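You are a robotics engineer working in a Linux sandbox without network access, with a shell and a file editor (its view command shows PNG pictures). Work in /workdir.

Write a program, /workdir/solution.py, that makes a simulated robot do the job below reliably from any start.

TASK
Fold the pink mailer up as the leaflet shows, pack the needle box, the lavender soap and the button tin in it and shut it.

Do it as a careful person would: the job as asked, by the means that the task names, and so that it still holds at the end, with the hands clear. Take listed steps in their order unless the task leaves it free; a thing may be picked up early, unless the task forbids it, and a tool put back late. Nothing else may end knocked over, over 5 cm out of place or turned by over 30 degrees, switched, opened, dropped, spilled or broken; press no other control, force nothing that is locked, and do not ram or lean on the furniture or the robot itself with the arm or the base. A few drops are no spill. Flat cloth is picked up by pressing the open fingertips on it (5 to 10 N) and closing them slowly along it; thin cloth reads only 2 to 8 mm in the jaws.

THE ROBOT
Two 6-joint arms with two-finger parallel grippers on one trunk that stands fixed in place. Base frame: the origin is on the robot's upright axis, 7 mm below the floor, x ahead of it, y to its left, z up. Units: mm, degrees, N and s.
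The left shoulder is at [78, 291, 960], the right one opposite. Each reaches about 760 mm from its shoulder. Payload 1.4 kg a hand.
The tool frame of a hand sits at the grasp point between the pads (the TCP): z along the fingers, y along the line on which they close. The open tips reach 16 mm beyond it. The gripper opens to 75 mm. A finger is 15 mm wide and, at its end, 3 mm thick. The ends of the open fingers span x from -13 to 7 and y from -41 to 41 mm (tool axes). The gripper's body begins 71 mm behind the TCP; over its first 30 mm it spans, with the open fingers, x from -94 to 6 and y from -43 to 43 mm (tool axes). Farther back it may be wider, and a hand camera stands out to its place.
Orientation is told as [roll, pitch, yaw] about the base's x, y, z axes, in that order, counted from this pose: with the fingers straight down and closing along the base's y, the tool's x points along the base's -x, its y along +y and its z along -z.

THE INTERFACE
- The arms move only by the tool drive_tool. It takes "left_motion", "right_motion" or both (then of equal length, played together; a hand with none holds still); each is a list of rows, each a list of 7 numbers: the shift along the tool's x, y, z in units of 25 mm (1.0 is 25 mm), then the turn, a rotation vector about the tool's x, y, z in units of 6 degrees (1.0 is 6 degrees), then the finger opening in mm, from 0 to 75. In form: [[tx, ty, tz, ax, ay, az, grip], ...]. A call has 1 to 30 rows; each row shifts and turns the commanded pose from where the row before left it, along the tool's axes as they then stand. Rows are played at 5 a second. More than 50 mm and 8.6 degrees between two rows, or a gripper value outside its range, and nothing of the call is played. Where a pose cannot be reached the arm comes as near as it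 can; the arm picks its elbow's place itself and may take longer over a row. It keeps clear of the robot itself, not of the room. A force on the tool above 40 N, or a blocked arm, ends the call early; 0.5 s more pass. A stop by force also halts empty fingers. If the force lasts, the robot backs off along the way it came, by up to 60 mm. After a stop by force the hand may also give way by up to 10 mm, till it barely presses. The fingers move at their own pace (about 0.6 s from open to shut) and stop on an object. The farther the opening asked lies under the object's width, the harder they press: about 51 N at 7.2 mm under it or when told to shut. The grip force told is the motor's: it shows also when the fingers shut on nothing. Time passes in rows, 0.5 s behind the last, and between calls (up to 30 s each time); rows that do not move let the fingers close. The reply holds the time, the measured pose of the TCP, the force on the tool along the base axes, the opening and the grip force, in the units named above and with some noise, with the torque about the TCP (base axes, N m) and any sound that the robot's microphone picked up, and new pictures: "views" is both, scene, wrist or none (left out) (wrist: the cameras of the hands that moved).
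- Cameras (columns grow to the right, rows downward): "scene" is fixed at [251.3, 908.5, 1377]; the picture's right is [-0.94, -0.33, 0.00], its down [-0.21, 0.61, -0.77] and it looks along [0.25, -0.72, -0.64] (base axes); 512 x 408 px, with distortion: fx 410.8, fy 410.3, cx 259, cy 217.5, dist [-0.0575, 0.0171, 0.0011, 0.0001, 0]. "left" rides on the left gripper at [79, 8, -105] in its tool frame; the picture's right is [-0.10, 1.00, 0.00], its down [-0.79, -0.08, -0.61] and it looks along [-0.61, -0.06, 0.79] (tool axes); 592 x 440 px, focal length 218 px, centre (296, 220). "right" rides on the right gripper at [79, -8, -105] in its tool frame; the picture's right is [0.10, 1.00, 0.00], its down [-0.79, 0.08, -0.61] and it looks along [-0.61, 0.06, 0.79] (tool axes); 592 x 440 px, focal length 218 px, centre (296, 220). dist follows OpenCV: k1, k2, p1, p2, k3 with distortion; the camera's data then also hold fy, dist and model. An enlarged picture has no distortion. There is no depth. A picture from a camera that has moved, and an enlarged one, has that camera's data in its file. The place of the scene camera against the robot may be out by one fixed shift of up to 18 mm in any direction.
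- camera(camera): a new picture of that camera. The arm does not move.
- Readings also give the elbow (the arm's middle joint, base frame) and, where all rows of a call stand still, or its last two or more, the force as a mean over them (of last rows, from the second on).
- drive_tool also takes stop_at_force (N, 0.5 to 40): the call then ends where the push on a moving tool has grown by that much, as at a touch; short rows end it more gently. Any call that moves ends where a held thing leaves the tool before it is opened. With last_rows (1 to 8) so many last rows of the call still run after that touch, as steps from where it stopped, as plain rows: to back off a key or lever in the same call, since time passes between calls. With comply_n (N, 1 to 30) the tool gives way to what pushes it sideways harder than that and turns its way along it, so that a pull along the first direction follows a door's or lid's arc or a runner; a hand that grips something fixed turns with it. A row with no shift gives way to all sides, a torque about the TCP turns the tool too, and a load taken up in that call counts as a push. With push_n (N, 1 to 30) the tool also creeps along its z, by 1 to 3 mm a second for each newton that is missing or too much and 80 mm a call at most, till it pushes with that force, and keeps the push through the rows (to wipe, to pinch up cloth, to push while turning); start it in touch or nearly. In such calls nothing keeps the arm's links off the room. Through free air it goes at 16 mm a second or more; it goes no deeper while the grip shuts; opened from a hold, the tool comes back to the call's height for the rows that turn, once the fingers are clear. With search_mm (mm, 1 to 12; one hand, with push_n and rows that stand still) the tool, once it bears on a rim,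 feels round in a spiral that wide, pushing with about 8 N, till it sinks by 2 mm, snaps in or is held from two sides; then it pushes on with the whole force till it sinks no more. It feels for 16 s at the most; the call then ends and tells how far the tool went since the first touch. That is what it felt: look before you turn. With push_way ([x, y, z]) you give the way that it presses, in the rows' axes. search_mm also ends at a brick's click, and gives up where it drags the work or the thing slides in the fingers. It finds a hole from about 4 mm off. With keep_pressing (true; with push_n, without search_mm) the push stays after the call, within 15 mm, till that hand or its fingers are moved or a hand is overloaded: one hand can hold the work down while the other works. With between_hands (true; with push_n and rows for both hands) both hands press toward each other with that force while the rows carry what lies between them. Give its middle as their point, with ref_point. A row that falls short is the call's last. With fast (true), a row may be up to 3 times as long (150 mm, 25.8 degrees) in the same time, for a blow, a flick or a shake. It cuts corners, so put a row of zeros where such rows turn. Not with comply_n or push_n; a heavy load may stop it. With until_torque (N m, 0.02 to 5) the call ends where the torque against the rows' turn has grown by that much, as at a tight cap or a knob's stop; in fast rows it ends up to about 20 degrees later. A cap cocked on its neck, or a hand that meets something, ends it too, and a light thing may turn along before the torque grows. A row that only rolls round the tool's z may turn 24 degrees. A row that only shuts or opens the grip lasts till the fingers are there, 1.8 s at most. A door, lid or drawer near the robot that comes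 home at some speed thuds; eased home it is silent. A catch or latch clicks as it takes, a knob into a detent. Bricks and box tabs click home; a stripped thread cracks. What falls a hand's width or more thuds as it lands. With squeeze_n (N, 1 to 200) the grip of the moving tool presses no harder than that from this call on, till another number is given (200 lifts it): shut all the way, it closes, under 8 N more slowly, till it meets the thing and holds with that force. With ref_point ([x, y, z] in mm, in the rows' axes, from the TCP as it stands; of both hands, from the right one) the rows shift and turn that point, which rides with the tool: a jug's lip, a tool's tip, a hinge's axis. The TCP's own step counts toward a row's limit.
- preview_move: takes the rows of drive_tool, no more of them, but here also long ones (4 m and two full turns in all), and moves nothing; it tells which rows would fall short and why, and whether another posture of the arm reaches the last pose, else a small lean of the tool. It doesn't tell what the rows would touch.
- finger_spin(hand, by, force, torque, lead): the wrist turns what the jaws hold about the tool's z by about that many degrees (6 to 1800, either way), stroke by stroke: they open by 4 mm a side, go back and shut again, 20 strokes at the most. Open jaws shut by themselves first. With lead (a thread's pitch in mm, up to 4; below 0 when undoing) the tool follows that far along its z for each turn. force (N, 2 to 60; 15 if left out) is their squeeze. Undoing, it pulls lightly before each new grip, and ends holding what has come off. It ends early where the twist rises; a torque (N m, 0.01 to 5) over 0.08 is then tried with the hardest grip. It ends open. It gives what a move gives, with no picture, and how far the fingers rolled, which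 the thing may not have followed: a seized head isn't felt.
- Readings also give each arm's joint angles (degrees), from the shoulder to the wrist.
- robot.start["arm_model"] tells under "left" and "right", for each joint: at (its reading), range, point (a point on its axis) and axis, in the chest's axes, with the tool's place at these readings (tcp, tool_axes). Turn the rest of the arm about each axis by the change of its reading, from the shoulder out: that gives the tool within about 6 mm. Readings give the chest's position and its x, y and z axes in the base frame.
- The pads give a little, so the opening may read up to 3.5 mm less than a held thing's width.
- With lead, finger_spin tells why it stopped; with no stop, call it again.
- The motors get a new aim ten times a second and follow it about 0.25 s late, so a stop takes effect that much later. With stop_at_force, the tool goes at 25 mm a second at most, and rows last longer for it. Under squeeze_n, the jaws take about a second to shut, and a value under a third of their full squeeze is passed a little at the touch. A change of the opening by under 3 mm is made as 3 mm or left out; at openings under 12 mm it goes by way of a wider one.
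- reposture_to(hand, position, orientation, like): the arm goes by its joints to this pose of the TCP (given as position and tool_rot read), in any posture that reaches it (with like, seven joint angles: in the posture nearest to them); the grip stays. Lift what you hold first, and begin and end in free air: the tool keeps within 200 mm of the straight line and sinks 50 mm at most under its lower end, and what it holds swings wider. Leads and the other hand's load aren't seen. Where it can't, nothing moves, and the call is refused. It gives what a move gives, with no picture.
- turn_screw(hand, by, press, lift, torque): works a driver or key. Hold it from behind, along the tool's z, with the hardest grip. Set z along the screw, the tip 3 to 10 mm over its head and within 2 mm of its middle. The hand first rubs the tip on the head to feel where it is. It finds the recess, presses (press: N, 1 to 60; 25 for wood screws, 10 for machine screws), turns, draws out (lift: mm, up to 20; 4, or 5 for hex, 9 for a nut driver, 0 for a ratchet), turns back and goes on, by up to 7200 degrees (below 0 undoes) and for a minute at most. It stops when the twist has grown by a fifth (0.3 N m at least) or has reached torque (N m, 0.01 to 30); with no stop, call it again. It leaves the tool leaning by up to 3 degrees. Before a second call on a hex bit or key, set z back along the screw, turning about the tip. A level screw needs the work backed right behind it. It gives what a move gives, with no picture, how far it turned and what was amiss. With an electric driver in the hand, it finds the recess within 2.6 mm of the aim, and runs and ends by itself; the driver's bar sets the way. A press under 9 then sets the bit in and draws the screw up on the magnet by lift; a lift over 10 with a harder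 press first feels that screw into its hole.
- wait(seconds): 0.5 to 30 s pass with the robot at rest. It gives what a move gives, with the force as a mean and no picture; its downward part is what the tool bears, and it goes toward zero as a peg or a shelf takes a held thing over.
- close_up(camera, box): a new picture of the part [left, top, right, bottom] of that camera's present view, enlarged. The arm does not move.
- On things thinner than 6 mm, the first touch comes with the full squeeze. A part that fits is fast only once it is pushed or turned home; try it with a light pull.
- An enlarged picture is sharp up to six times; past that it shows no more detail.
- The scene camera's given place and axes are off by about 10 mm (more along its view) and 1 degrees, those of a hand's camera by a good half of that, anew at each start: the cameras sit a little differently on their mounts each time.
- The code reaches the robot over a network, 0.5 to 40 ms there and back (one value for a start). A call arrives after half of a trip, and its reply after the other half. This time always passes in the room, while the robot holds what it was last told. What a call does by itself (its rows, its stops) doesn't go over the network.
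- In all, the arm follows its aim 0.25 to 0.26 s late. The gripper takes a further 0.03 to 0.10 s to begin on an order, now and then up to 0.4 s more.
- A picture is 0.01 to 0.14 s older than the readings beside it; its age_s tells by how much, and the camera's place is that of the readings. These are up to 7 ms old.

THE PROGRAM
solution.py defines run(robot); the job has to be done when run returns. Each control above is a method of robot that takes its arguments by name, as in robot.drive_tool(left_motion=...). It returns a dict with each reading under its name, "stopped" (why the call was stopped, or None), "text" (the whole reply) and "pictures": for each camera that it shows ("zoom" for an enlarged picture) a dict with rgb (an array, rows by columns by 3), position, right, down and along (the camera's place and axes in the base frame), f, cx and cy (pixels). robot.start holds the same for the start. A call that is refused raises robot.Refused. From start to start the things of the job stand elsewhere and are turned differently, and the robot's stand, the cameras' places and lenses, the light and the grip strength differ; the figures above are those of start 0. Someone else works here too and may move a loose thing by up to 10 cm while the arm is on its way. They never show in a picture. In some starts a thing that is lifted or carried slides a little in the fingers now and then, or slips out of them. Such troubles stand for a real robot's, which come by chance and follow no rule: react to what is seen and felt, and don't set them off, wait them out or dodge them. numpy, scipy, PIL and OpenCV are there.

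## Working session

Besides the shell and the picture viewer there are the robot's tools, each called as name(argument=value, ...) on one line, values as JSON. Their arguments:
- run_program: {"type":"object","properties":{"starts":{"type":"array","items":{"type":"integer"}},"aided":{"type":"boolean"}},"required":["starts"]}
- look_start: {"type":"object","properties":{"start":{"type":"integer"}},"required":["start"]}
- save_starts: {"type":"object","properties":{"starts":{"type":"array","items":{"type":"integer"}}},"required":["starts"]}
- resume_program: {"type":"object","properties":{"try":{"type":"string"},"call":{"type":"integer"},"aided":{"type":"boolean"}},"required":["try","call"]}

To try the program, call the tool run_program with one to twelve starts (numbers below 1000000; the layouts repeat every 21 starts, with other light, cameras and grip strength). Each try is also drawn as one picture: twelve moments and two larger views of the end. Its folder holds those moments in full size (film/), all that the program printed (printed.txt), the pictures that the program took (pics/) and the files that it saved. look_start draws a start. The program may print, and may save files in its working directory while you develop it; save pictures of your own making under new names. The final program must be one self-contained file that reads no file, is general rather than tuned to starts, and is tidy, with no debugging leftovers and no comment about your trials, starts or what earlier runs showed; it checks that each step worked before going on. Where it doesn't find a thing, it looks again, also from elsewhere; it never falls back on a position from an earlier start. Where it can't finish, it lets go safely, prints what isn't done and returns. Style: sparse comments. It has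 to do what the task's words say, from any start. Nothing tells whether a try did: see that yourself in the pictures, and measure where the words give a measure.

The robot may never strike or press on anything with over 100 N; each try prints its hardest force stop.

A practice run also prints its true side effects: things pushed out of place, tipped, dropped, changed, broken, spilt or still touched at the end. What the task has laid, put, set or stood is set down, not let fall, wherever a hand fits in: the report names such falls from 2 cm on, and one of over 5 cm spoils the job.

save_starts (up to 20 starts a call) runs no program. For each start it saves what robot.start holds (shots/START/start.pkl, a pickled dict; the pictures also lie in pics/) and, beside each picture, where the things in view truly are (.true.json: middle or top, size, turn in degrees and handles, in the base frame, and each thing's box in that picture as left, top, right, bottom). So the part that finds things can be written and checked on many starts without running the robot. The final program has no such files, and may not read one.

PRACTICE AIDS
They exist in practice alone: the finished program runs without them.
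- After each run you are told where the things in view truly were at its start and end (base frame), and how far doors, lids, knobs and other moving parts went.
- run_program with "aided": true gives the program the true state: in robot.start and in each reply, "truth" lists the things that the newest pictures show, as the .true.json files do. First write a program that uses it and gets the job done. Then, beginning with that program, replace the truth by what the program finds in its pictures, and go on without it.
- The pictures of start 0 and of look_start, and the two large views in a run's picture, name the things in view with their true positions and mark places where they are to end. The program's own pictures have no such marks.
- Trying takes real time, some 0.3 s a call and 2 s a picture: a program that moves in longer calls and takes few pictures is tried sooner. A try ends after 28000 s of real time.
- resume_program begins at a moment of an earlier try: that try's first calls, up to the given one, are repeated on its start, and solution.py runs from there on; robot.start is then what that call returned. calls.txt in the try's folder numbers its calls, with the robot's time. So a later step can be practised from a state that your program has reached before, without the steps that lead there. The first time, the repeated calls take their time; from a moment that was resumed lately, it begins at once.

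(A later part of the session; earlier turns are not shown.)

resume_program(try="104_start0", call=145, aided=true)

```text
start 0: the program ran to its end; ended at 537 s after 74 calls; force stops 0; side effects: none; picture: runs/106_start0/film.png
truly, at the start (base frame, mm): pink mailer middle [424.0, 273.0, 748.0], turned -23.0 degrees; needle box middle [448.0, -164.0, 763.0], turned -107.0 degrees; pink mailer inside top [425.0, 276.0, 750.0], turned -23.0 degrees; lavender soap middle [536.0, -198.0, 763.0], turned -116.0 degrees; button tin middle [359.0, -130.0, 763.0], turned -111.0 degrees; pink mailer left front ear middle [278.0, 235.0, 748.0], turned to -0.0 degrees (shut 90.0, open 0.0); pink mailer front wall middle [388.0, 187.0, 748.0], turned to 0.0 degrees (shut 90.0, open 0.0); pink mailer left outer wall middle [299.0, 325.0, 748.0], turned to -0.0 degrees (shut 90.0, open 0.0); pink mailer left wall top middle [263.0, 341.0, 748.0], turned to 0.0 degrees (shut 90.0, open 0.0); pink mailer left inner wall middle [227.0, 356.0, 748.0], turned to 0.0 degrees (shut 90.0, open 0.0); pink mailer right front ear middle [499.0, 142.0, 748.0], turned to -0.0 degrees (shut 90.0, open 0.0); pink mailer left back ear middle [349.0, 404.0, 748.0], turned to 0.0 degrees (shut 90.0, open 0.0); pink mailer back wall middle [460.0, 359.0, 748.0], turned to -0.0 degrees (shut 90.0, open 0.0); pink mailer right outer wall middle [548.0, 220.0, 748.0], turned to -0.0 degrees (shut 90.0, open 0.0); pink mailer right wall top middle [585.0, 205.0, 748.0], turned to 0.0 degrees (shut 90.0, open 0.0); narrow cream board middle [448.0, -164.0, 751.0], turned -111.0 degrees
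truly, at the end (base frame, mm): pink mailer middle [384.0, 180.0, 748.0], turned -124.0 degrees; needle box middle [448.0, -164.0, 763.0], turned -107.0 degrees; pink mailer inside top [388.0, 178.0, 750.0], turned -124.0 degrees; lavender soap middle [536.0, -198.0, 763.0], turned -116.0 degrees; button tin middle [359.0, -130.0, 763.0], turned -111.0 degrees; pink mailer right lid wing middle [415.0, 20.0, 857.0], turned to 0.1 degrees (shut 90.0, open 0.0); pink mailer tuck flap middle [529.0, 81.0, 922.0], turned to 6.0 degrees (shut 90.0, open 0.0); pink mailer lid middle [480.0, 114.0, 857.0], turned to -28.4 degrees (shut 90.0, open 0.0); pink mailer right back ear middle [375.0, 41.0, 781.0], turned to -9.8 degrees (shut 90.0, open 0.0); pink mailer front wall middle [329.0, 217.0, 783.0], turned to 73.4 degrees (shut 90.0, open 0.0); pink mailer left front ear middle [393.0, 319.0, 780.0], turned to -12.2 degrees (shut 90.0, open 0.0); pink mailer left lid wing middle [544.0, 209.0, 857.0], turned to 1.0 degrees (shut 90.0, open 0.0); pink mailer back wall middle [439.0, 142.0, 783.0], turned to 73.7 degrees (shut 90.0, open 0.0); pink mailer right outer wall middle [308.0, 68.0, 748.0], turned to -0.0 degrees (shut 90.0, open 0.0); pink mailer right wall top middle [286.0, 35.0, 748.0], turned to 0.0 degrees (shut 90.0, open 0.0); pink mailer left back ear middle [510.0, 239.0, 781.0], turned to -9.8 degrees (shut 90.0, open 0.0)
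truly, parts that move: pink mailer left front ear turns from 90 (shut) to 0 (open) degrees: -0 at the start, -12.2 to -0 on the way, -12.2 at the end; pink mailer front wall turns from 90 (shut) to 0 (open) degrees: 0 at the start, 0 to 83.7 on the way, 73.4 at the end; pink mailer left outer wall turns from 90 (shut) to 0 (open) degrees: -0 at the start, -0 to 0.2 on the way, 0.1 at the end; pink mailer left wall top turns from 90 (shut) to 0 (open) degrees: 0 at the start, -0.2 to 0 on the way, -0.2 at the end; pink mailer left inner wall turns from 90 (shut) to 0 (open) degrees: 0 at the start, -0.1 to 0 on the way, -0.1 at the end; pink mailer right front ear turns from 90 (shut) to 0 (open) degrees: -0 at the start, -12.2 to -0 on the way, -12.2 at the end; pink mailer left back ear turns from 90 (shut) to 0 (open) degrees: 0 at the start, -26.4 to 0 on the way, -9.8 at the end; pink mailer back wall turns from 90 (shut) to 0 (open) degrees: -0 at the start, -0 to 146.4 on the way, 73.7 at the end
== 219 front=73 back=74 lid=-28 be-=-10 be+=-10
DONE
```

```bash
cd /workdir && grep -v "^      \[" runs/106_start0/log.txt
```

```text
plan 10 left       [0.  0.  1.4] z [-0.2  0.3 -0.9] x [ 0.7 -0.7 -0.3] [ 53.  60.  65.  39.  11. -49.] -1
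149 .hold r -1,-8,-1 e -1,-8,-3 F -1,-1,27  [380, 121, 748] y-32 front=84 lid=15 fe-=-12 fe+=-12
151 g1.00 l -55,276,41 e -0,-3,0 F 3,7,-2 w39.5 
153 g1.00 l -53,264,70 e 2,-2,8 F -0,8,-0 w2.3 lid=19 tuck=25
155 g1.00 l -53,244,106 e 2,0,6 F 1,6,0 w2.3 back=5 lid=30 tuck=20
157 g1.00 l -52,219,134 e 3,8,4 F 2,6,1 w2.3 back=8 lid=39
159 g1.00 l -51,184,154 e 4,13,5 F 2,5,2 w2.3 lid=56 tuck=15
161 g1.00 l -50,141,162 e 5,14,8 F 3,5,2 w2.3 back=6 lid=77 tuck=7
163 g1.00 l -48,97,156 e 7,13,10 F 2,4,2 w2.3 back=2 lid=100 tuck=-1
165 g1.00 l -48,97,155 e 7,14,9 F 2,4,1 w2.3 
167 g1.00 l -52,206,136 e 3,8,-2 F -1,-4,-1 w2.3 lid=57 tuck=6
169 g1.00 l -52,205,138 e 3,7,-0 F 1,0,-0 w40.3 back=1 lid=53
171 g1.00 l -82,215,169 e 2,2,-1 F 2,-0,-3 w40.3 
== 177 lid=47
   best pose [ 380  140 -125] 16 1
   shift [ 380.  230. -100.] 1 left
== 188 [384, 223, 748] y-100 front=82
   shift [ 380.  185. -125.] 1 left
== 197 [384, 180, 748] y-124 lid=46
plan 14 right       [  0.  -28.    1.4] z [-0.3  0.2 -0.9] x [ 0.9  0.3 -0.2] [-19.  19. 140.   7.  14. -88.] -1
== 219 front=73 back=74 lid=-28 be-=-10 be+=-10
DONE
```

```bash
cd /workdir; python3 - <<'E'
exec(open('exp/ed.py').read())
sub('src/70_job.py',"(112 - back, -15), 6), (112 - back, -15)","(117 - back, -15), 6), (117 - back, -15)")
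sub('src/70_job.py',"mailer['lid'] < 40 else","mailer['lid'] < 38 else")
sub('src/70_job.py',"{'lid': 54 - self","{'lid': 50 - self")
sub('src/70_job.py',"[0, 1, 6], [mailer['back'] + mailer['lid'], 76, 68])","[0, 1, 6, 9], [mailer['back'] + mailer['lid'], 76, 66, 58])")
E
./build.sh exp/full.py; cat > exp/t2.py <<'E'
exec(open('/workdir/exp/t1.py').read().split('if __name__')[0])
fmap('fold_back',{**F,'lid':50},xs=(350,380,410),ys=(0,100,200),ws=range(-30,-151,-10))
E
OMP_NUM_THREADS=1 python3 exp/t2.py; for s in 0 20 13; do ./lg.sh 104 $s | grep -E "^---|^>> (fold_ear|start_side|raise_side|roll_side|open_side)" | cut -c1-1800; done
```

```text
fold_back () yaw [-30, -40, -50, -60, -70, -80, -90, -100, -110, -120, -130, -140, -150] x (350, 380, 410)
   0 ...31...bd...|...12...cb...|..113...dbb..
 100 .......cbc...|...1...dbb...|..13....bbb..
 200 .......cbb...|.......dba...|.......dbba..
--- runs/104_start0
>> fold_ear front 1 B [410 185 -75] 14 1|S [365 215 -105] 1 l|== 253 [369, 208] y-105 |S [380 230 -95] 2 l|== 264 [386, 224] y-95 |S [410 185 -75] 1 l|== 275 [411, 180] y-75 lid=-38|plan 14 r == 295 front=84 fe+=82
>> fold_ear back 1 plan 20 r == 313 be+=52
>> fold_ear back 1 B [380 125 -50] 14 8|S [380 140 -50] 1 l|== 324 [383, 138] y-50 front=82 back=69 lid=-39|S [380 125 -50] 1 l|== 336 [384, 121] y-50 front=80|plan 11 r ## STOP 347 stopped in row 3 (right hand): the held thing l the tool|== 362 front=73 back=61 be-=-9 be+=55
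>> fold_ear back 1 B None 5 29|plan 11 r == 382 
>> fold_ear back 1 B None 5 29|plan 11 r == 403 |Stopped: fold_ear keeps failing Not done: folding the mailer up, packing the needle box, packing the lavender soap, packing the button tin, shutting the mailer|DONE|
--- runs/104_start20
>> fold_ear front 1 plan 21 r == 232 [417, 125] y-115 front=84 fe+=53
>> fold_ear front 1 plan 12 r == 251 [417, 125] y-115 fe+=81
>> fold_ear back 1 plan 20 r == 269 [417, 125] y-115 lid=-35 be+=53
>> fold_ear back 1 B [395 20 -85] 9 1|S [395 20 -85] 1 l|== 283 [402, 20] y-85 |plan 9 r ## STOP 290 stopped in row 3 (right hand): the held thing l the tool|== 305 [402, 20] y-85 back=61 fe+=78 be+=58
>> fold_ear back 1 plan 9 r == 323 
>> fold_ear back 1 B None 3 29|plan 9 r == 341 |Stopped: fold_ear keeps failing Not done: folding the mailer up, packing the needle box, packing the lavender soap, packing the button tin, shutting the mailer|DONE|
--- runs/104_start13
>> fold_ear front 1 plan 28 r == 255 front=86 fe+=53
>> fold_ear front 1 plan 11 r == 274 fe+=82
>> fold_ear back 1 plan 23 r == 293 [400, 52] y-114 be+=53
>> fold_ear back 1 B [395 65 -85] 8 1|S [395 65 -85] 1 l|== 304 [387, 70] y-84 lid=-37|plan 8 r == 325 [388, 70] y-84 fe+=79 be+=79
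>> fold_ear front -1 plan 11 l == 347 [387, 70] y-84 fe-=82
>> fold_ear back -1 plan 13 l == 369 [389, 71] y-84 lid=-38 fe-=66 be-=81
>> start_side 1 plan 9 r == 382 i+=27
>> raise_side 1 plan 2 r == 399 fe+=82 o+=42 t+=4 i+=53
>> roll_side 1 plan 14 r 404 .down r 77,20,64 e -1,-5,4 F 4,-6,5 w48.5 [388, 74] y-87 front=92 back=68 fe-=88 fe+=90 be+=90 o+=90 t+=12 i+=95|406 .ease l -100,-28,43 e -5,-6,-4 F 0,5,3 w2.6 [387, 72] y-86 front=88 i+=104|409 .back l -101,14,37 e -6,-5,-7 F 0,2,10 w2.6 [387, 77] y-86 back=92 fe-=82 be-=92 o+=86 t+=10 i+=108|411 .down r 75,23,54 e -5,-2,3 F 4,-4,3 w38.9 o+=88 i+=122|413 .down r 78,26,45 e -5,1,7 F 1,-1,5 w32.6 o+=90 i+=134|415 .down r 81,27,33 e -2,2,6 F -2,0,2 w32.6 i+=140|417 .down r 90,25,19 e -5,-1,7 F 2,-0,12 w12.6 t+=50 i+=125|420 .ease l -100,19,40 e -5,-3,-7 F -3,-5,2 w2.6 back=86 t+=72 i+=101|422 .shut r 92,26,21 e 3,1,-2 F 0,-0,0 w9.2 [386, 75] y-86 t+=67 i+=113|424 .palm r 94,21,10 e -1,-5,-2 F -4,-3,29 w16.6 [385, 74] y-85 t+=70 i+=109|428 .front l -102,-29,40 e -7,-11,-4 F -4,-5,13 w2.6 [385, 77] y-85 front=91 back=82 fe-=91 be-=81|430 .down r 91,28,18 e -4,2,6 F 2,-4,17 w8.9 i+=111|433 .ease l -102,-28,40 e -7,-6,-7 F -2,6,1 w3.0 [385, 77] y-84 t+=73 i+=100|435 .shut r 95,25,22 e 7,-1,-2 F 0,1,1 w8.9 [385, 71] y-85 fe-=89 t+=64 i+=116|437 .palm r 97,20,10 e 2,-6,-2 F -2,-2,30 w16.6 [384, 71] y-85 t1 t+=73 i+=100|441 .back l -99,10,37 e -4,-8,-6 F 1,4,12 w2.6 [383, 72] y-84 back=91 fe-=82 be-=90|443 .down r 95,27,19 e 0,1,6 F 0,-3,14 w8.9 i+=108|446 .ease l -99,16,41 e -4,-7,-6 F -3,-4,2 w2.6 back=86 t+=70|448 .shut r 94,24,22 e 2,-2,-3 F 1,0,0 w8.9 [382, 71] y-84 t+=65 i+=115|450 .palm r 96,19,10 e 1,-6,-2 F -1,-4,31 w17.0 [382, 70] y-83 t+=70 i+=109|454 .front l -98,-35,65 e -3,-17,21 F -2,-2,29 fe-=88 be-=81|456 .down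 r 97,25,18 e 2,-0,6 F 1,-2,16 w8.9 back=82 i+=111|459 .ease l -97,-33,68 e -2,-11,21 F 0,1,18 i+=102|461 .shut r 96,24,21 e 3,-0,-3 F 2,0,1 w9.2 [381, 70] y-83 i+=111|463 .palm r 97,18,9 e 2,-8,-3 F -4,-4,28 w17.0 t+=72 i+=10
>> open_side 1 plan 9 r == 497 o+=12 t+=29 i+=35
>> raise_side 1 plan 2 r == 516 o+=19 t+=37 i+=50
>> raise_side 1 B None -4 29|plan 2 r == 535 [382, 67] y-82 o+=22 i+=52
>> raise_side 1 B None -4 29|plan 2 r == 554 o+=23|Stopped: raise_side keeps failing Not done: folding the mailer up, packing the needle box, packing the lavender soap, packing the button tin, shutting the mailer|DONE|
```

```bash
cd /workdir && ./mk.sh '104_start20/283' 'verbose();H.fold_ear("back",1)'
```

```text
(no output)
```

resume_program(try="104_start20", call=283, aided=true)

```text
start 20: the program ran to its end; ended at 806 s after 34 calls; force stops 0; side effects: none; picture: runs/107_start20/film.png
truly, at the start (base frame, mm): pink mailer middle [463.0, 57.0, 738.0], turned -96.0 degrees; needle box middle [541.0, -369.0, 753.0], turned 62.0 degrees; pink mailer inside top [467.0, 57.0, 740.0], turned -96.0 degrees; lavender soap middle [461.0, -319.0, 753.0], turned 53.0 degrees; button tin middle [622.0, -420.0, 753.0], turned 58.0 degrees; pink mailer right front ear middle [359.0, -52.0, 738.0], turned to -0.0 degrees (shut 90.0, open 0.0); pink mailer front wall middle [371.0, 67.0, 738.0], turned to 0.0 degrees (shut 90.0, open 0.0); pink mailer right outer wall middle [448.0, -77.0, 738.0], turned to -0.0 degrees (shut 90.0, open 0.0); narrow cream board middle [541.0, -369.0, 741.0], turned 58.0 degrees; pink mailer left front ear middle [386.0, 187.0, 738.0], turned to -0.0 degrees (shut 90.0, open 0.0); pink mailer right inner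 wall middle [439.0, -156.0, 738.0], turned to 0.0 degrees (shut 90.0, open 0.0); pink mailer right wall top middle [444.0, -117.0, 738.0], turned to 0.0 degrees (shut 90.0, open 0.0); pink mailer left outer wall middle [478.0, 191.0, 738.0], turned to -0.0 degrees (shut 90.0, open 0.0); pink mailer right back ear middle [541.0, -73.0, 738.0], turned to 0.0 degrees (shut 90.0, open 0.0); pink mailer back wall middle [556.0, 47.0, 738.0], turned to -0.0 degrees (shut 90.0, open 0.0); pink mailer left wall top middle [483.0, 231.0, 738.0], turned to 0.0 degrees (shut 90.0, open 0.0)
truly, at the end (base frame, mm): pink mailer middle [402.0, 20.0, 739.0], turned -85.0 degrees; needle box middle [541.0, -369.0, 753.0], turned 62.0 degrees; pink mailer inside top [406.0, 20.0, 740.0], turned -85.0 degrees; lavender soap middle [461.0, -319.0, 753.0], turned 53.0 degrees; button tin middle [622.0, -420.0, 753.0], turned 58.0 degrees; pink mailer left lid wing middle [539.0, 146.0, 819.0], turned to 1.2 degrees (shut 90.0, open 0.0); pink mailer left back ear middle [468.0, 146.0, 768.0], turned to -0.8 degrees (shut 90.0, open 0.0); pink mailer right back ear middle [468.0, -82.0, 780.0], turned to 59.9 degrees (shut 90.0, open 0.0); pink mailer right front ear middle [374.0, -84.0, 776.0], turned to 76.4 degrees (shut 90.0, open 0.0); pink mailer left front ear middle [325.0, 134.0, 773.0], turned to -13.0 degrees (shut 90.0, open 0.0); pink mailer right lid wing middle [558.0, -82.0, 819.0], turned to 1.2 degrees (shut 90.0, open 0.0); pink mailer lid middle [549.0, 32.0, 819.0], turned to -35.5 degrees (shut 90.0, open 0.0); pink mailer right wall top middle [416.0, -154.0, 739.0], turned to -0.0 degrees (shut 90.0, open 0.0); pink mailer left outer wall middle [390.0,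 155.0, 738.0], turned to -0.0 degrees (shut 90.0, open 0.0); pink mailer right outer wall middle [413.0, -115.0, 739.0], turned to 0.1 degrees (shut 90.0, open 0.0); pink mailer right inner wall middle [419.0, -193.0, 739.0], turned to 0.0 degrees (shut 90.0, open 0.0)
truly, parts that move: pink mailer right front ear turns from 90 (shut) to 0 (open) degrees: -0 at the start, -31.9 to 144.1 on the way, 76.4 at the end; pink mailer front wall turns from 90 (shut) to 0 (open) degrees: 0 at the start, 0 to 148.3 on the way, 82.8 at the end; pink mailer right outer wall turns from 90 (shut) to 0 (open) degrees: -0 at the start, -0 to 0.2 on the way, 0.1 at the end; pink mailer left front ear turns from 90 (shut) to 0 (open) degrees: -0 at the start, -31.9 to -0 on the way, -13 at the end; pink mailer right inner wall turns from 90 (shut) to 0 (open) degrees: 0 at the start, 0 to 0 on the way, 0 at the end; pink mailer right wall top turns from 90 (shut) to 0 (open) degrees: 0 at the start, 0 to 0 on the way, -0 at the end; pink mailer left outer wall turns from 90 (shut) to 0 (open) degrees: -0 at the start, -0.1 to 0.3 on the way, -0 at the end; pink mailer right back ear turns from 90 (shut) to 0 (open) degrees: 0 at the start, -10.6 to 111.4 on the way, 59.9 at the end
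== 317 
DONE
```

```bash
cd /workdir; cat runs/107_start20/log.txt
```

```text
plan 9 right       [-130.     0.     1.4] z [-0.   0.3 -0.9] x [ 0.5 -0.8 -0.3] [-24.  28. 127.   8.   9. -57.] -1
      [134.3  38.6  82.4] z [-0.2  0.5 -0.9] x [ 0.3 -0.8 -0.5] [ 25.  24. 112.  14.   2.  -1.] 32
      [118.   48.9  54.1] z [-0.2  0.5 -0.9] x [ 0.3 -0.8 -0.5] [ 27.  30. 110.  10.   1.   1.] -1
      [109.3  24.6  47.8] z [-0.2  0.5 -0.9] x [ 0.3 -0.8 -0.5] [ 30.  28. 116.   6.   0.   3.] 0
      [96.7 21.8 48. ] z [-0.   0.5 -0.9] x [ 0.  -0.9 -0.5] [ 35.  29. 112.  11. -13.  24.] -1
      [83.9 23.4 47.9] z [ 0.2  0.5 -0.9] x [-0.2 -0.8 -0.5] [ 39.  35. 103.  24. -23.  46.] -1
      [72.4 29.2 47.5] z [ 0.3  0.4 -0.9] x [-0.5 -0.7 -0.5] [ 41.  43.  87.  42. -29.  70.] -1
      [63.5 38.5 46.9] z [ 0.4  0.2 -0.9] x [-0.7 -0.5 -0.5] [ 41.  55.  66.  64. -30.  92.] -1
      [63.5 38.5 46.9] z [ 0.4  0.2 -0.9] x [-0.7 -0.5 -0.5] [ 41.  55.  66.  64. -30.  92.] -1
      [76.2 25.1 46.6] z [ 0.3  0.4 -0.9] x [-0.4 -0.8 -0.5] [ 40.  39.  95.  34. -27.  62.] -1
      [93.7 16.2 43.5] z [ 0.   0.6 -0.8] x [-0.  -0.8 -0.6] [ 38.  28. 118.   4. -19.  30.] -1
      [93.7 16.2 43.5] z [ 0.   0.6 -0.8] x [-0.  -0.8 -0.6] [ 38.  28. 118.   4. -19.  30.] 32
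      [93.  -4.4 73. ] z [ 0.   0.6 -0.8] x [-0.  -0.8 -0.6] [ 39.  21. 120.   9. -20.  31.] -1
286 .hold l -135,-8,-2 e -5,-8,-4 F -1,1,22  [402, 20, 738] y-85 fe-=-13 fe+=81 be+=53
288 g1.00 r 119,49,54 e 1,-0,-0 F 2,-5,0 w31.6 [402, 20, 739] y-85 
290 g1.00 r 111,24,49 e 2,-1,1 F -1,4,1 w3.8 be+=71
292 g1.00 r 97,21,49 e 1,-0,1 F 3,-5,1 w2.6 back=70 be+=86
294 g1.00 r 86,23,49 e 2,-1,1 F 4,-3,1 w2.9 [402, 20, 738] y-85 front=83 be+=98
296 g1.00 r 75,25,49 e 2,-4,2 F 5,-5,1 w2.9 back=67 be+=111
   ## STOP 14 stopped in row 3 (right hand): the held thing left the tool; the commanded pose is now the measured one
299 g1.00 r 62,38,47 e -1,-1,0 F 5,-6,1  [402, 20, 739] y-85 back=56 lid=-36 be+=60
301 g1.00 r 62,38,47 e -1,-1,0 F 6,-6,1  [402, 20, 738] y-85 
303 g1.00 r 80,20,45 e 3,-6,-1 F -4,5,-1  [402, 20, 739] y-85 
305 g1.00 r 98,11,41 e 4,-5,-3 F -3,3,-2  fe+=76
307 g1.00 r 93,15,43 e -0,-2,-1 F -2,3,-2 w31.9 
309 g1.00 r 93,-3,75 e -0,2,2 F -2,4,-1 w31.9 
== 317 
DONE
```

```bash
cd /workdir; cat > exp/t2.py <<'E'
exec(open('/workdir/exp/feas.py').read())
def R(wall,side,u,v0,actual):
    ear, v = (wall + ' ear', side), 1 if wall == 'back' else -1
    def stroke(mailer, end, toll):
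        folds = [(angle, 86) for angle in angles(max(mailer[ear] + (5 if actual else 15), 26), end, 25)]
        if actual: folds[0]=folds[0][0],mailer[wall]
        shapes = [mailer.folded(dict(zip((ear, wall), fold))) for fold in folds + [(end, 86), (0.82 * end, 88), (0.63 * end, 93)]]
        points = leading(shapes, (ear, (side * u, v * v0), (side * 0.6, v)), 32, 36, steady=6, ease=50, first=mailer)
        points[-5].update(rows=12, toll=toll)
        return points
    def recipe(mailer):
        spots = [(-side * u, w) for u, w in ((40, 0), (65, 0), (15, 0), (70, 30), (70, -30), (130, 0), (-150, 0))]
        return [stroke(mailer, 146, 0), stroke(mailer, 98, 14)][:1 + (mailer[ear] < 25)], pins(mailer, spots, 20)
    return recipe
F={'front':82,'back':73,'lid':-32,('front ear',1):81,('front ear',-1):-15,('back ear',1):-10,('back ear',-1):-10}
for e in(-10,53):
  for a in((133,102,0),(133,102,1),(129,100,1)):
    fmap(str((e,a)),{**F,('back ear',1):e},r=R('back',1,*a),xs=(380,420),ys=(0,100,200),ws=range(-50,-131,-10))
E
OMP_NUM_THREADS=1 python3 exp/t2.py | cut -c1-60
```

```text
(-10, (133, 102, 0)) () yaw [-50, -60, -70, -80, -90, -100, 
   0 .bbbbbb..|.bbbbbbcc
 100 .bbbbbd..|.cccccccc
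 200 .cccccd..|..ccccc..
(-10, (133, 102, 1)) () yaw [-50, -60, -70, -80, -90, -100, 
   0 .bbbbbc..|..bbbbbcd
 100 .bbbbbd..|..ccccccd
 200 ..ccccd..|..ccccc..
(-10, (129, 100, 1)) () yaw [-50, -60, -70, -80, -90, -100, 
   0 .bbbbbd..|..bbbbbcf
 100 .bbbccd..|..cccccce
 200 .cccccd..|..ccccc..
(53, (133, 102, 0)) () yaw [-50, -60, -70, -80, -90, -100, -
   0 aaaaaab2.|aaaaaaa22
 100 aaaaaa12d|b..211111
 200 22111122.|222111122
(53, (133, 102, 1)) () yaw [-50, -60, -70, -80, -90, -100, -
   0 baaaaab..|aaaaaab..
 100 bbaaab22f|b...32222
 200 222222223|..2222222
(53, (129, 100, 1)) () yaw [-50, -60, -70, -80, -90, -100, -
   0 baaaaac..|aaaaaab..
 100 aaaab112.|b...32222
 200 222221225|..2222222
```

```bash
cd /workdir && python3 - <<'E'
exec(open('exp/ed.py').read())
sub('src/70_job.py','''            folds = [(angle, 86) for angle in angles(max(mailer[ear] + 15, 26), end, 25)]
            shapes = [mailer.folded(dict(zip((ear, wall), fold))) for fold in folds + [(end, 86), (0.82 * end, 88), (0.63 * end, 93)]]
            points = leading(shapes, (ear, (side * 133, v * 102),''','''            first, *onward = angles(max(mailer[ear] + 5, 26), end, 25)
            folds = [(first, mailer[wall]), *[(angle, 86) for angle in (*onward, end)], (0.82 * end, 88), (0.63 * end, 93)]
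            shapes = [mailer.folded(dict(zip((ear, wall), fold))) for fold in folds]
            points = leading(shapes, (ear, (side * 130, v * 100),''')
E
./build.sh exp/full.py; cat > exp/tabs.py <<'E'
import re,sys,glob,numpy as np
for f in sum([sorted(glob.glob(f'runs/{r}_start*/log.txt')) for r in sys.argv[1:]],[]):
    print(f)
    for l in open(f):
        m=re.search(r'^(\d+) (\S+) (\w) (\S+) e (\S+) F (\S+) w(\S+) \|.*f (\S+) b (\S+) oti (\S+) (\S+) (\S+)',l)
        if 'click' in l or 'TROUBLE' in l or 'limit' in l: print('  ',l.strip()[:90])
        if m and '?' not in m.groups()[-3:]:
            o,t,i=np.radians([float(x) for x in m.groups()[-3:]]);a=np.cumsum([o,t,i]);L=np.array([73,6.8,74.2])
            if a[2]>2.7+np.pi/2: print(m[1],m[2],m[3],'z',m[4].split(',')[2],'F',m[6].split(',')[2],'w',m[7],'fb',m[8],m[9],'oti',*m.groups()[-3:],f'tab {98.4+L@np.cos(a)-91.6:.2f} {L@np.sin(a):.2f}')
E
python3 exp/tabs.py 097 098 099 100 101 103
```

```text
runs/097_start11/log.txt
461 .down r z 17.0 F 14 w 18 fb ? 91.2 oti 90.4 45.8 126.2 tab -8.43 4.16
463 .light l z 36.2 F -0 w 2 fb ? 91.2 oti 90.4 59.0 120.2 tab -0.08 2.26
465 .ease l z 37.8 F -1 w 3 fb ? 90.9 oti 90.3 60.8 118.8 tab 0.34 2.09
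468 .g13 r z 11.9 F 26 w 15 fb ? 90.4 oti 90.3 71.1 102.5 tab -7.91 1.39
472 .front l z 43.2 F 16 w 2 fb 91.1 82.0 oti 89.7 70.6 104.4 tab -6.07 1.41
474 .light l z 43.3 F 7 w 2 fb 91.1 82.0 oti 89.7 70.6 104.5 tab -5.94 1.40
476 .ease l z 44.9 F 3 w 3 fb 88.0 82.0 oti 89.7 70.6 104.5 tab -5.94 1.40
479 .g16 r z 12.9 F 24 w 16 fb 87.9 82.2 oti 90.0 69.5 109.3 tab -1.12 1.20
483 .back l z 38.3 F 12 w 2 fb ? 91.1 oti 90.2 72.2 107.9 tab 0.45 0.86
485 .light l z 38.5 F 2 w 2 fb ? 91.1 oti 90.2 72.2 107.9 tab 0.45 0.86
487 .ease l z 42.6 F 3 w 2 fb ? 85.9 oti 90.3 72.2 107.9 tab 0.45 0.85
490 .g13 r z 13.7 F 24 w 13 fb ? 85.8 oti 90.3 69.1 109.5 tab -1.37 1.21
494 .front l z 43.4 F 16 w 2 fb 91.1 85.4 oti 89.9 73.5 106.7 tab 0.54 0.74
496 .light l z 43.4 F 7 w 2 fb 91.1 85.4 oti 89.9 73.5 106.7 tab 0.54 0.74
498 .ease l z 44.9 F 4 w 3 fb 88.3 85.4 oti 89.9 73.5 106.7 tab 0.54 0.74
   ## 59 heard: click, click
501 .g16 r z 11.4 F 22 w 16 fb 88.2 86.6 oti 89.6 86.0 94.3 tab 0.40 -0.68
runs/098_start11/log.txt
458 .down r z 17.5 F 14 w 24 fb ? 91.2 oti 90.4 38.5 129.2 tab -13.28 5.68
461 .squeeze r z 16.4 F 12 w 9 fb ? 91.2 oti 90.4 59.2 120.4 tab 0.43 2.24
463 .soft r z 15.9 F 16 w 9 fb ? 91.2 oti 90.4 59.4 120.2 tab 0.41 2.22
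466 .ease l z 37.6 F -1 w 2 fb ? 91.1 oti 90.3 60.3 119.4 tab 0.49 2.14
468 .palm r z 10.6 F 27 w 9 fb ? 91.0 oti 90.3 60.6 119.0 tab 0.35 2.11
470 .g13 r z 11.4 F 26 w 13 fb ? 90.8 oti 89.8 69.6 107.6 tab -3.19 1.29
   ## 30 heard: click, click
475 .front l z 44.3 F 16 w 2 fb 91.1 90.6 oti 89.7 81.8 98.6 tab 0.59 -0.20
477 .squeeze r z 15.5 F 11 w 9 fb 91.1 90.6 oti 89.7 81.8 98.6 tab 0.59 -0.20
479 .soft r z 14.8 F 14 w 9 fb 91.1 90.6 oti 89.7 81.8 98.6 tab 0.59 -0.20
482 .ease l z 46.0 F 3 w 3 fb 88.1 90.6 oti 89.8 81.8 98.6 tab 0.59 -0.21
484 .palm r z 10.5 F 24 w 9 fb 88.0 90.6 oti 89.8 81.8 98.5 tab 0.46 -0.21
runs/099_start11/log.txt
459 .down r z 16.8 F 13 w 11 fb ? 91.2 oti 90.4 52.6 123.8 tab -3.28 3.01
461 .open r z 14.5 F 22 w 14 fb ? 91.1 oti 89.7 69.9 106.1 tab -4.75 1.38
464 .ease l z 41.2 F 3 w 3 fb ? 85.7 oti 89.7 70.0 106.0 tab -4.76 1.37
466 .shut r z 12.6 F 26 w 12 fb ? 85.7 oti 90.3 69.1 107.1 tab -4.48 1.33
468 .open r z 12.6 F 25 w 12 fb ? 85.7 oti 90.3 69.0 107.4 tab -4.21 1.33
472 .front l z 42.8 F 16 w 2 fb 91.2 82.1 oti 89.7 69.9 106.6 tab -4.11 1.33
474 .open r z 14.8 F 22 w 15 fb 91.2 82.1 oti 89.7 70.0 106.4 tab -4.24 1.33
477 .ease l z 44.5 F 3 w 3 fb 88.0 82.1 oti 89.7 70.2 106.3 tab -4.12 1.30
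479 .shut r z 12.5 F 25 w 9 fb 87.8 82.2 oti 90.3 70.0 110.1 tab 0.53 1.09
   ## 39 heard: click, click
481 .open r z 11.7 F 25 w 14 fb 87.8 82.7 oti 89.7 80.3 99.1 tab -0.68 -0.01
runs/100_start11/log.txt
459 .down r z 17.7 F 13 w 17 fb ? 91.2 oti 90.4 45.2 126.1 tab -9.28 4.33
461 .open r z 14.6 F 22 w 14 fb ? 91.1 oti 89.7 70.3 105.3 tab -5.29 1.37
464 .ease l z 40.6 F 3 w 3 fb ? 85.2 oti 89.7 70.4 105.2 tab -5.29 1.36
466 .shut r z 12.6 F 26 w 10 fb ? 85.2 oti 90.4 68.7 110.2 tab -0.97 1.23
468 .open r z 16.4 F 16 w 14 fb ? 85.1 oti 89.9 69.5 109.4 tab -0.99 1.21
471 .front l z 41.7 F 15 w 2 fb 91.1 82.2 oti 89.9 69.3 109.4 tab -1.24 1.24
473 .open r z 14.1 F 22 w 14 fb 91.1 82.2 oti 89.9 69.5 109.2 tab -1.25 1.21
476 .ease l z 43.8 F 3 w 2 fb 87.4 82.2 oti 89.9 69.6 109.1 tab -1.25 1.20
478 .shut r z 12.1 F 25 w 9 fb 87.3 82.3 oti 90.3 70.9 109.2 tab 0.50 0.99
480 .open r z 16.7 F 16 w 14 fb 87.3 82.3 oti 89.9 69.6 109.2 tab -1.13 1.20
483 .back l z 40.5 F 11 w 2 fb ? 91.1 oti 89.9 69.4 109.3 tab -1.25 1.23
485 .open r z 14.1 F 22 w 14 fb ? 91.1 oti 89.9 69.6 109.1 tab -1.25 1.20
488 .ease l z 44.1 F 4 w 2 fb ? 86.4 oti 89.9 69.6 109.0 tab -1.38 1.21
490 .shut r z 12.6 F 25 w 9 fb ? 86.3 oti 90.3 70.4 109.6 tab 0.39 1.05
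492 .open r z 16.9 F 15 w 14 fb ? 86.3 oti 90.1 69.3 109.3 tab -1.38 1.21
495 .front l z 42.5 F 14 w 2 fb 91.1 82.2 oti 89.9 69.7 106.1 tab -5.01 1.38
497 .open r z 14.2 F 22 w 14 fb 91.1 82.2 oti 89.9 69.9 105.9 tab -5.02 1.36
500 .ease l z 44.5 F 3 w 3 fb 87.4 82.2 oti 89.9 69.9 105.9 tab -5.02 1.36
502 .shut r z 12.3 F 25 w 9 fb 87.4 82.3 oti 90.3 71.0 109.1 tab 0.49 0.98
504 .open r z 17.2 F 14 w 14 fb 87.4 82.3 oti 89.8 69.6 109.1 tab -1.25 1.22
runs/101_start11/log.txt
460 .down r z 17.8 F 12 w 15.6 fb ? 91.2 oti 90.4 46.2 126.0 tab -8.21 4.09
462 .open r z 14.4 F 22 w 14.0 fb ? 91.1 oti 89.7 70.3 105.2 tab -5.42 1.38
465 .ease l z 41.3 F 2 w 2.3 fb ? 85.9 oti 89.7 70.4 105.2 tab -5.29 1.36
467 .shut r z 18.2 F 10 w 12.9 fb ? 85.8 oti 90.2 69.2 107.0 tab -4.48 1.34
469 .palm r z 10.5 F 26 w 12.5 fb ? 85.9 oti 90.3 69.1 107.2 tab -4.35 1.32
471 .open r z 16.8 F 14 w 12.5 fb ? 85.8 oti 90.3 68.9 107.5 tab -4.21 1.34
474 .front l z 42.2 F 16 w 2.7 fb 91.1 82.0 oti 90.1 69.7 105.8 tab -5.40 1.37
476 .open r z 14.5 F 22 w 13.3 fb 91.1 82.0 oti 90.1 69.7 106.1 tab -5.01 1.34
479 .ease l z 44.2 F 3 w 2.7 fb 87.4 82.0 oti 90.1 69.5 106.3 tab -5.01 1.36
481 .shut r z 18.3 F 10 w 12.9 fb 87.4 82.0 oti 90.2 69.2 106.8 tab -4.74 1.36
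483 .palm r z 11.8 F 25 w 12.9 fb 87.4 82.0 oti 90.2 69.2 106.9 tab -4.61 1.35
485 .open r z 16.5 F 16 w 12.9 fb 87.4 82.0 oti 90.2 69.1 107.1 tab -4.47 1.35
488 .back l z 39.0 F 12 w 2.3 fb ? 91.1 oti 90.2 68.9 107.7 tab -3.95 1.34
490 .open r z 14.0 F 21 w 12.5 fb ? 91.1 oti 90.2 68.9 107.7 tab -3.95 1.34
493 .ease l z 43.2 F 4 w 2.3 fb ? 86.0 oti 90.3 68.9 107.8 tab -3.82 1.32
495 .shut r z 18.3 F 10 w 12.5 fb ? 86.0 oti 90.3 68.8 108.0 tab -3.69 1.32
497 .palm r z 11.9 F 27 w 12.1 fb ? 86.0 oti 90.3 68.9 108.0 tab -3.56 1.30
499 .open r z 17.1 F 14 w 12.5 fb ? 86.0 oti 90.3 68.8 108.1 tab -3.56 1.31
502 .front l z 42.5 F 17 w 2.7 fb 91.1 82.1 oti 90.1 69.1 108.2 tab -3.05 1.29
504 .open r z 14.6 F 22 w 12.5 fb 91.1 82.1 oti 90.1 69.1 108.2 tab -3.05 1.29
507 .ease l z 44.5 F 4 w 2.7 fb 87.7 82.1 oti 90.1 69.1 108.2 tab -3.05 1.29
509 .shut r z 18.8 F 9 w 10.1 fb 87.6 82.1 oti 90.3 68.6 110.4 tab -0.83 1.25
511 .palm r z 11.5 F 26 w 10.1 fb 87.6 82.2 oti 90.3 68.7 110.4 tab -0.71 1.24
   ## 71 heard: click, click
513 .open r z 16.3 F 15 w 14.0 fb 87.6 82.8 oti 89.7 80.3 99.1 tab -0.68 -0.01
515 .again r z 11.3 F 22 w 14.0 fb 87.6 87.4 oti 89.7 84.0 96.3 tab 0.42 -0.45
runs/103_start11/log.txt
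460 .down r z 18.8 F 13 w 19.1 fb ? 91.2 oti 90.4 41.7 127.9 tab -11.15 4.97
462 .open r z 17.3 F 20 w 16.8 fb ? 91.2 oti 90.1 51.8 120.1 tab -9.01 3.72
465 .ease l z 40.9 F 1 w 2.3 fb ? 86.1 oti 89.5 73.0 100.2 tab -8.48 1.44
467 .light r z 20.9 F -2 w 16.8 fb ? 85.8 oti 89.7 62.1 110.4 tab -8.88 2.70
469 .shut r z 20.6 F 0 w 9.0 fb ? 85.8 oti 90.3 61.7 118.0 tab 0.41 1.99
471 .palm r z 8.0 F 27 w 9.4 fb ? 85.8 oti 89.8 74.6 105.6 tab 0.51 0.63
   ## 31 heard: click, click
```

```bash
cd /workdir; cat > exp/cur.py <<'E'
def press_home(self, arm, path, open_side):
    clicks, (*descent, palm) = self.rig.clicks, path
    self.ease('front');wall='back'
    self.mailer = self.mailer.folded({'front': 87})
    self.change_hold(clasp(self.mailer, wall, open_side))
    while descent: self.go_down(arm, descent.pop(0))
    Hands.quiet=0
    self.go_down(arm, dict(palm, push=-11 * Z), squeeze=25)
    self.rig.move(arm, dict(push=-20 * Z, spot=PALM_EDGE, rows=4), dict(grip=17, rows=5))
    self.ease(wall);keep(self,'eased',1);pickle.dump({k:palm[k] for k in('at','axes','push','grip','step','rows')},open('palm.pkl','wb'))
    for wide,squeeze in (17,6),(30,6):
        self.rig.move(arm, dict(palm,grip=wide), dict(rows=8));self.note(arm,'wide')
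        self.rig.move(arm, dict(push=-20 * Z, rows=2))
        self.rig.move(arm, dict(at=arm.tip + 7 * Z, push=-2 * Z, rows=4), dict(grip=0, rows=12), squeeze_n=squeeze)
        self.note(arm, '.shut')
        for f in 6,12,18,22,26,29,32:
            self.rig.move(arm, dict(palm,push=-f*Z));self.note(arm,f'p{f}')
            if self.rig.clicks >= clicks + 2: raise SystemError
        self.rig.move(arm, dict(grip=17, rows=6));self.note(arm,'open')
        if self.rig.clicks >= clicks + 2: raise SystemError
    raise SystemError
Job.press_home=press_home
@logged
def run(robot):
    H=resume(robot,'104_start13/399');precise(1)
    with contextlib.suppress(SystemError): H.roll_side(1)
E
./build.sh exp/cur.py
```

```text
(no output)
```

resume_program(try="104_start13", call=399, aided=true)

```text
start 13: the program ran to its end; ended at 1115 s after 36 calls; force stops 0; side effects: swap box left back ear is still touched; picture: runs/108_start13/film.png
truly, at the start (base frame, mm): pink mailer middle [427.0, 121.0, 751.0], turned -63.0 degrees; needle box middle [382.0, -280.0, 765.0], turned 104.0 degrees; pink mailer inside top [430.0, 123.0, 752.0], turned -63.0 degrees; lavender soap middle [289.0, -296.0, 766.0], turned 95.0 degrees; button tin middle [476.0, -264.0, 766.0], turned 100.0 degrees; narrow cream board middle [382.0, -280.0, 753.0], turned 100.0 degrees; pink mailer front wall middle [344.0, 79.0, 751.0], turned to 0.0 degrees (shut 90.0, open 0.0); pink mailer right front ear middle [398.0, -28.0, 751.0], turned to -0.0 degrees (shut 90.0, open 0.0); pink mailer left front ear middle [291.0, 187.0, 751.0], turned to -0.0 degrees (shut 90.0, open 0.0); pink mailer right outer wall middle [487.0, 0.0, 751.0], turned to -0.0 degrees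 (shut 90.0, open 0.0); pink mailer left outer wall middle [366.0, 241.0, 751.0], turned to -0.0 degrees (shut 90.0, open 0.0); pink mailer right wall top middle [505.0, -36.0, 751.0], turned to 0.0 degrees (shut 90.0, open 0.0); pink mailer right inner wall middle [522.0, -71.0, 751.0], turned to 0.0 degrees (shut 90.0, open 0.0); pink mailer left wall top middle [348.0, 277.0, 751.0], turned to 0.0 degrees (shut 90.0, open 0.0); pink mailer back wall middle [510.0, 162.0, 751.0], turned to -0.0 degrees (shut 90.0, open 0.0); pink mailer left inner wall middle [331.0, 312.0, 751.0], turned to 0.0 degrees (shut 90.0, open 0.0)
truly, at the end (base frame, mm): pink mailer middle [387.0, 75.0, 751.0], turned -85.0 degrees; needle box middle [382.0, -280.0, 765.0], turned 104.0 degrees; pink mailer inside top [391.0, 75.0, 752.0], turned -85.0 degrees; lavender soap middle [289.0, -296.0, 766.0], turned 95.0 degrees; button tin middle [476.0, -264.0, 766.0], turned 100.0 degrees; pink mailer left back ear middle [410.0, 171.0, 786.0], turned to 92.3 degrees (shut 90.0, open 0.0); pink mailer right wall top middle [395.0, -20.0, 824.0], turned to 85.2 degrees (shut 90.0, open 0.0); pink mailer left front ear middle [346.0, 170.0, 787.0], turned to 81.7 degrees (shut 90.0, open 0.0); pink mailer left outer wall middle [376.0, 209.0, 751.0], turned to 0.0 degrees (shut 90.0, open 0.0); pink mailer right inner wall middle [394.0, -16.0, 788.0], turned to 94.2 degrees (shut 90.0, open 0.0); pink mailer right lid wing middle [486.0, -32.0, 867.0], turned to 0.6 degrees (shut 90.0, open 0.0); pink mailer right outer wall middle [395.0, -23.0, 787.0], turned to 89.6 degrees (shut 90.0, open 0.0); pink mailer right back ear middle [426.0, -17.0, 786.0], turned to 89.5 degrees (shut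 90.0, open 0.0); pink mailer right front ear middle [362.0, -23.0, 787.0], turned to 89.5 degrees (shut 90.0, open 0.0); pink mailer left wall top middle [373.0, 249.0, 751.0], turned to 0.1 degrees (shut 90.0, open 0.0); pink mailer left lid wing middle [467.0, 196.0, 867.0], turned to 1.2 degrees (shut 90.0, open 0.0)
truly, parts that move: pink mailer front wall turns from 90 (shut) to 0 (open) degrees: 0 at the start, 0 to 150.6 on the way, 87.9 at the end; pink mailer right front ear turns from 90 (shut) to 0 (open) degrees: -0 at the start, -38.5 to 143.9 on the way, 89.5 at the end; pink mailer left front ear turns from 90 (shut) to 0 (open) degrees: -0 at the start, -41.8 to 145.3 on the way, 81.7 at the end; pink mailer right outer wall turns from 90 (shut) to 0 (open) degrees: -0 at the start, -0 to 90.3 on the way, 89.6 at the end; pink mailer left outer wall turns from 90 (shut) to 0 (open) degrees: -0 at the start, -0.1 to 0.2 on the way, 0 at the end; pink mailer right wall top turns from 90 (shut) to 0 (open) degrees: 0 at the start, 0 to 85.2 on the way, 85.2 at the end; pink mailer right inner wall turns from 90 (shut) to 0 (open) degrees: 0 at the start, 0 to 138.5 on the way, 94.2 at the end; pink mailer left wall top turns from 90 (shut) to 0 (open) degrees: 0 at the start, 0 to 0.2 on the way, 0.1 at the end
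434 p29 r 96.0,17.7,7.9 e 1,-8,-4 F -1,-3,33 w9.2 | 387,76 -86  | f ? b 90.1 oti 89.7 80.2 100.1
DONE
```

```bash
cd /workdir; cat runs/108_start13/log.txt; python3 exp/tabs.py 108
```

```text
plan 14 right    ## STOP 4 stopped in row 20 (right hand): the held thing left the tool; the commanded pose is now the measured one
   ## STOP 13 stopped in row 4 (right hand): the held thing left the tool; the commanded pose is now the measured one
414 .down r 89.5,21.6,17.5 e -5,-4,5 F 1,-0,14 w8.9 | 388,77 -86  | f ? b 91.2 oti 90.3 61.2 118.5
417 .ease l -100.8,15.6,38.8 e -6,-7,-8 F -4,-4,1 w2.6 | 388,77 -86  | f ? b 90.7 oti 89.5 72.6 101.0
== state eased call 417
419 wide r 92.8,18.6,9.1 e -2,-7,-3 F 0,-3,27 w17.0 | 388,77 -86  | f ? b 90.6 oti 89.5 72.7 100.8
422 .shut r 90.9,23.4,21.1 e 1,1,-1 F -1,2,0 w9.2 | 388,76 -86  | f ? b 90.3 oti 90.1 67.6 112.4
424 p6 r 92.8,23.8,18.7 e -2,-2,6 F -2,-2,13 w9.2 | 387,76 -86  | f ? b 90.3 oti 90.1 67.7 112.3
426 p12 r 92.6,23.2,17.9 e -2,-3,6 F -1,-2,19 w9.2 | 387,76 -86  | f ? b 90.3 oti 90.0 68.4 111.6
428 p18 r 92.8,22.8,16.8 e -2,-3,4 F 0,-4,23 w9.2 | 387,76 -86  | f ? b 90.2 oti 89.9 71.1 109.0
430 p22 r 94.6,19.9,13.1 e -0,-6,1 F -0,-4,28 w9.2 | 387,76 -86  | f ? b 90.2 oti 89.9 72.9 107.2
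432 p26 r 95.8,18.4,9.2 e 1,-7,-3 F -2,-3,30 w9.2 | 387,76 -86  | f ? b 90.2 oti 89.8 75.6 104.6
   ## 34 heard: click, click
434 p29 r 96.0,17.7,7.9 e 1,-8,-4 F -1,-3,33 w9.2 | 387,76 -86  | f ? b 90.1 oti 89.7 80.2 100.1
DONE
runs/108_start13/log.txt
414 .down r z 17.5 F 14 w 8.9 fb ? 91.2 oti 90.3 61.2 118.5 tab 0.44 2.04
417 .ease l z 38.8 F 1 w 2.6 fb ? 90.7 oti 89.5 72.6 101.0 tab -7.95 1.42
419 wide r z 9.1 F 27 w 17.0 fb ? 90.6 oti 89.5 72.7 100.8 tab -8.08 1.43
422 .shut r z 21.1 F 0 w 9.2 fb ? 90.3 oti 90.1 67.6 112.4 tab 0.51 1.38
424 p6 r z 18.7 F 13 w 9.2 fb ? 90.3 oti 90.1 67.7 112.3 tab 0.51 1.37
426 p12 r z 17.9 F 19 w 9.2 fb ? 90.3 oti 90.0 68.4 111.6 tab 0.48 1.30
428 p18 r z 16.8 F 23 w 9.2 fb ? 90.2 oti 89.9 71.1 109.0 tab 0.50 1.01
430 p22 r z 13.1 F 28 w 9.2 fb ? 90.2 oti 89.9 72.9 107.2 tab 0.43 0.81
432 p26 r z 9.2 F 30 w 9.2 fb ? 90.2 oti 89.8 75.6 104.6 tab 0.47 0.51
   ## 34 heard: click, click
434 p29 r z 7.9 F 33 w 9.2 fb ? 90.1 oti 89.7 80.2 100.1 tab 0.49 -0.01
```

```bash
cd /workdir; python3 - <<'E'
exec(open('exp/ed.py').read())
between('src/70_job.py','    def press_home(self','    def find(self','''    def press_tabs(self, arm, palm, squeeze):
        """Slide a side's tabs over their slots with its ridge unloaded, then press it ever harder."""
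        clicks = self.rig.clicks
        self.rig.move(arm, dict(at=arm.tip + 7 * Z, push=-2 * Z, rows=4), dict(grip=0, rows=9), squeeze_n=squeeze)
        self.note(arm, '.shut')  # DEBUG
        for force in range(24, 38, 2):
            self.rig.move(arm, dict(palm, push=-force * Z))
            if self.rig.clicks > clicks or np.linalg.norm(arm.felt) > 35.5:
                break
        self.note(arm, f'.p{force}')  # DEBUG
        if self.rig.clicks == clicks:
            self.rig.move(arm, dict(push=(3 - force) * Z, grip=17, rows=5))

    def press_home(self, arm, path, open_side):
        """Take a side's inner wall down till its tabs click; an open side's ears set the walls upright meanwhile."""
        home, (*descent, palm) = self.rig.clicks + 2, path
        if open_side:
            self.ease('front')
        for before, wall in itertools.pairwise(('front', 'back', 'back', 'front', 'back', 'back')):
            if open_side and wall != before:
                self.mailer = self.mailer.folded({'front': 87, 'back': self.mailer['back'] if descent else 83})
                self.change_hold(clasp(self.mailer, wall, open_side))
            if descent:
                while descent:
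                    self.go_down(arm, descent.pop(0))
                self.go_down(arm, dict(palm, push=-11 * Z), squeeze=25)
            if self.rig.clicks < home:
                self.rig.move(arm, dict(push=-20 * Z, spot=PALM_EDGE, rows=4), dict(grip=17, rows=5))
                if open_side:
                    self.ease(wall)
                self.press_tabs(arm, palm, 6 if wall != before else 7.5)
            self.rig.move(arm, dict(push=-15 * Z, spot=PALM_EDGE, rows=3), dict(grip=17, rows=6))
            self.note(arm, '.end')  # DEBUG
            if self.rig.clicks >= home:
                return

''')
E
cat > exp/cur.py <<'E'
@logged
def run(robot):
    H=resume(robot,'104_start13/399');precise(1);loud('roll_side')
    H.roll_side(1);H.start_side(-1);H.raise_side(-1);precise(-1);H.roll_side(-1)
E
./build.sh exp/cur.py; cat exp/full.py
```

```text
for n in 'roll_side','tuck_in': loud(n)
run=logged(run)
```

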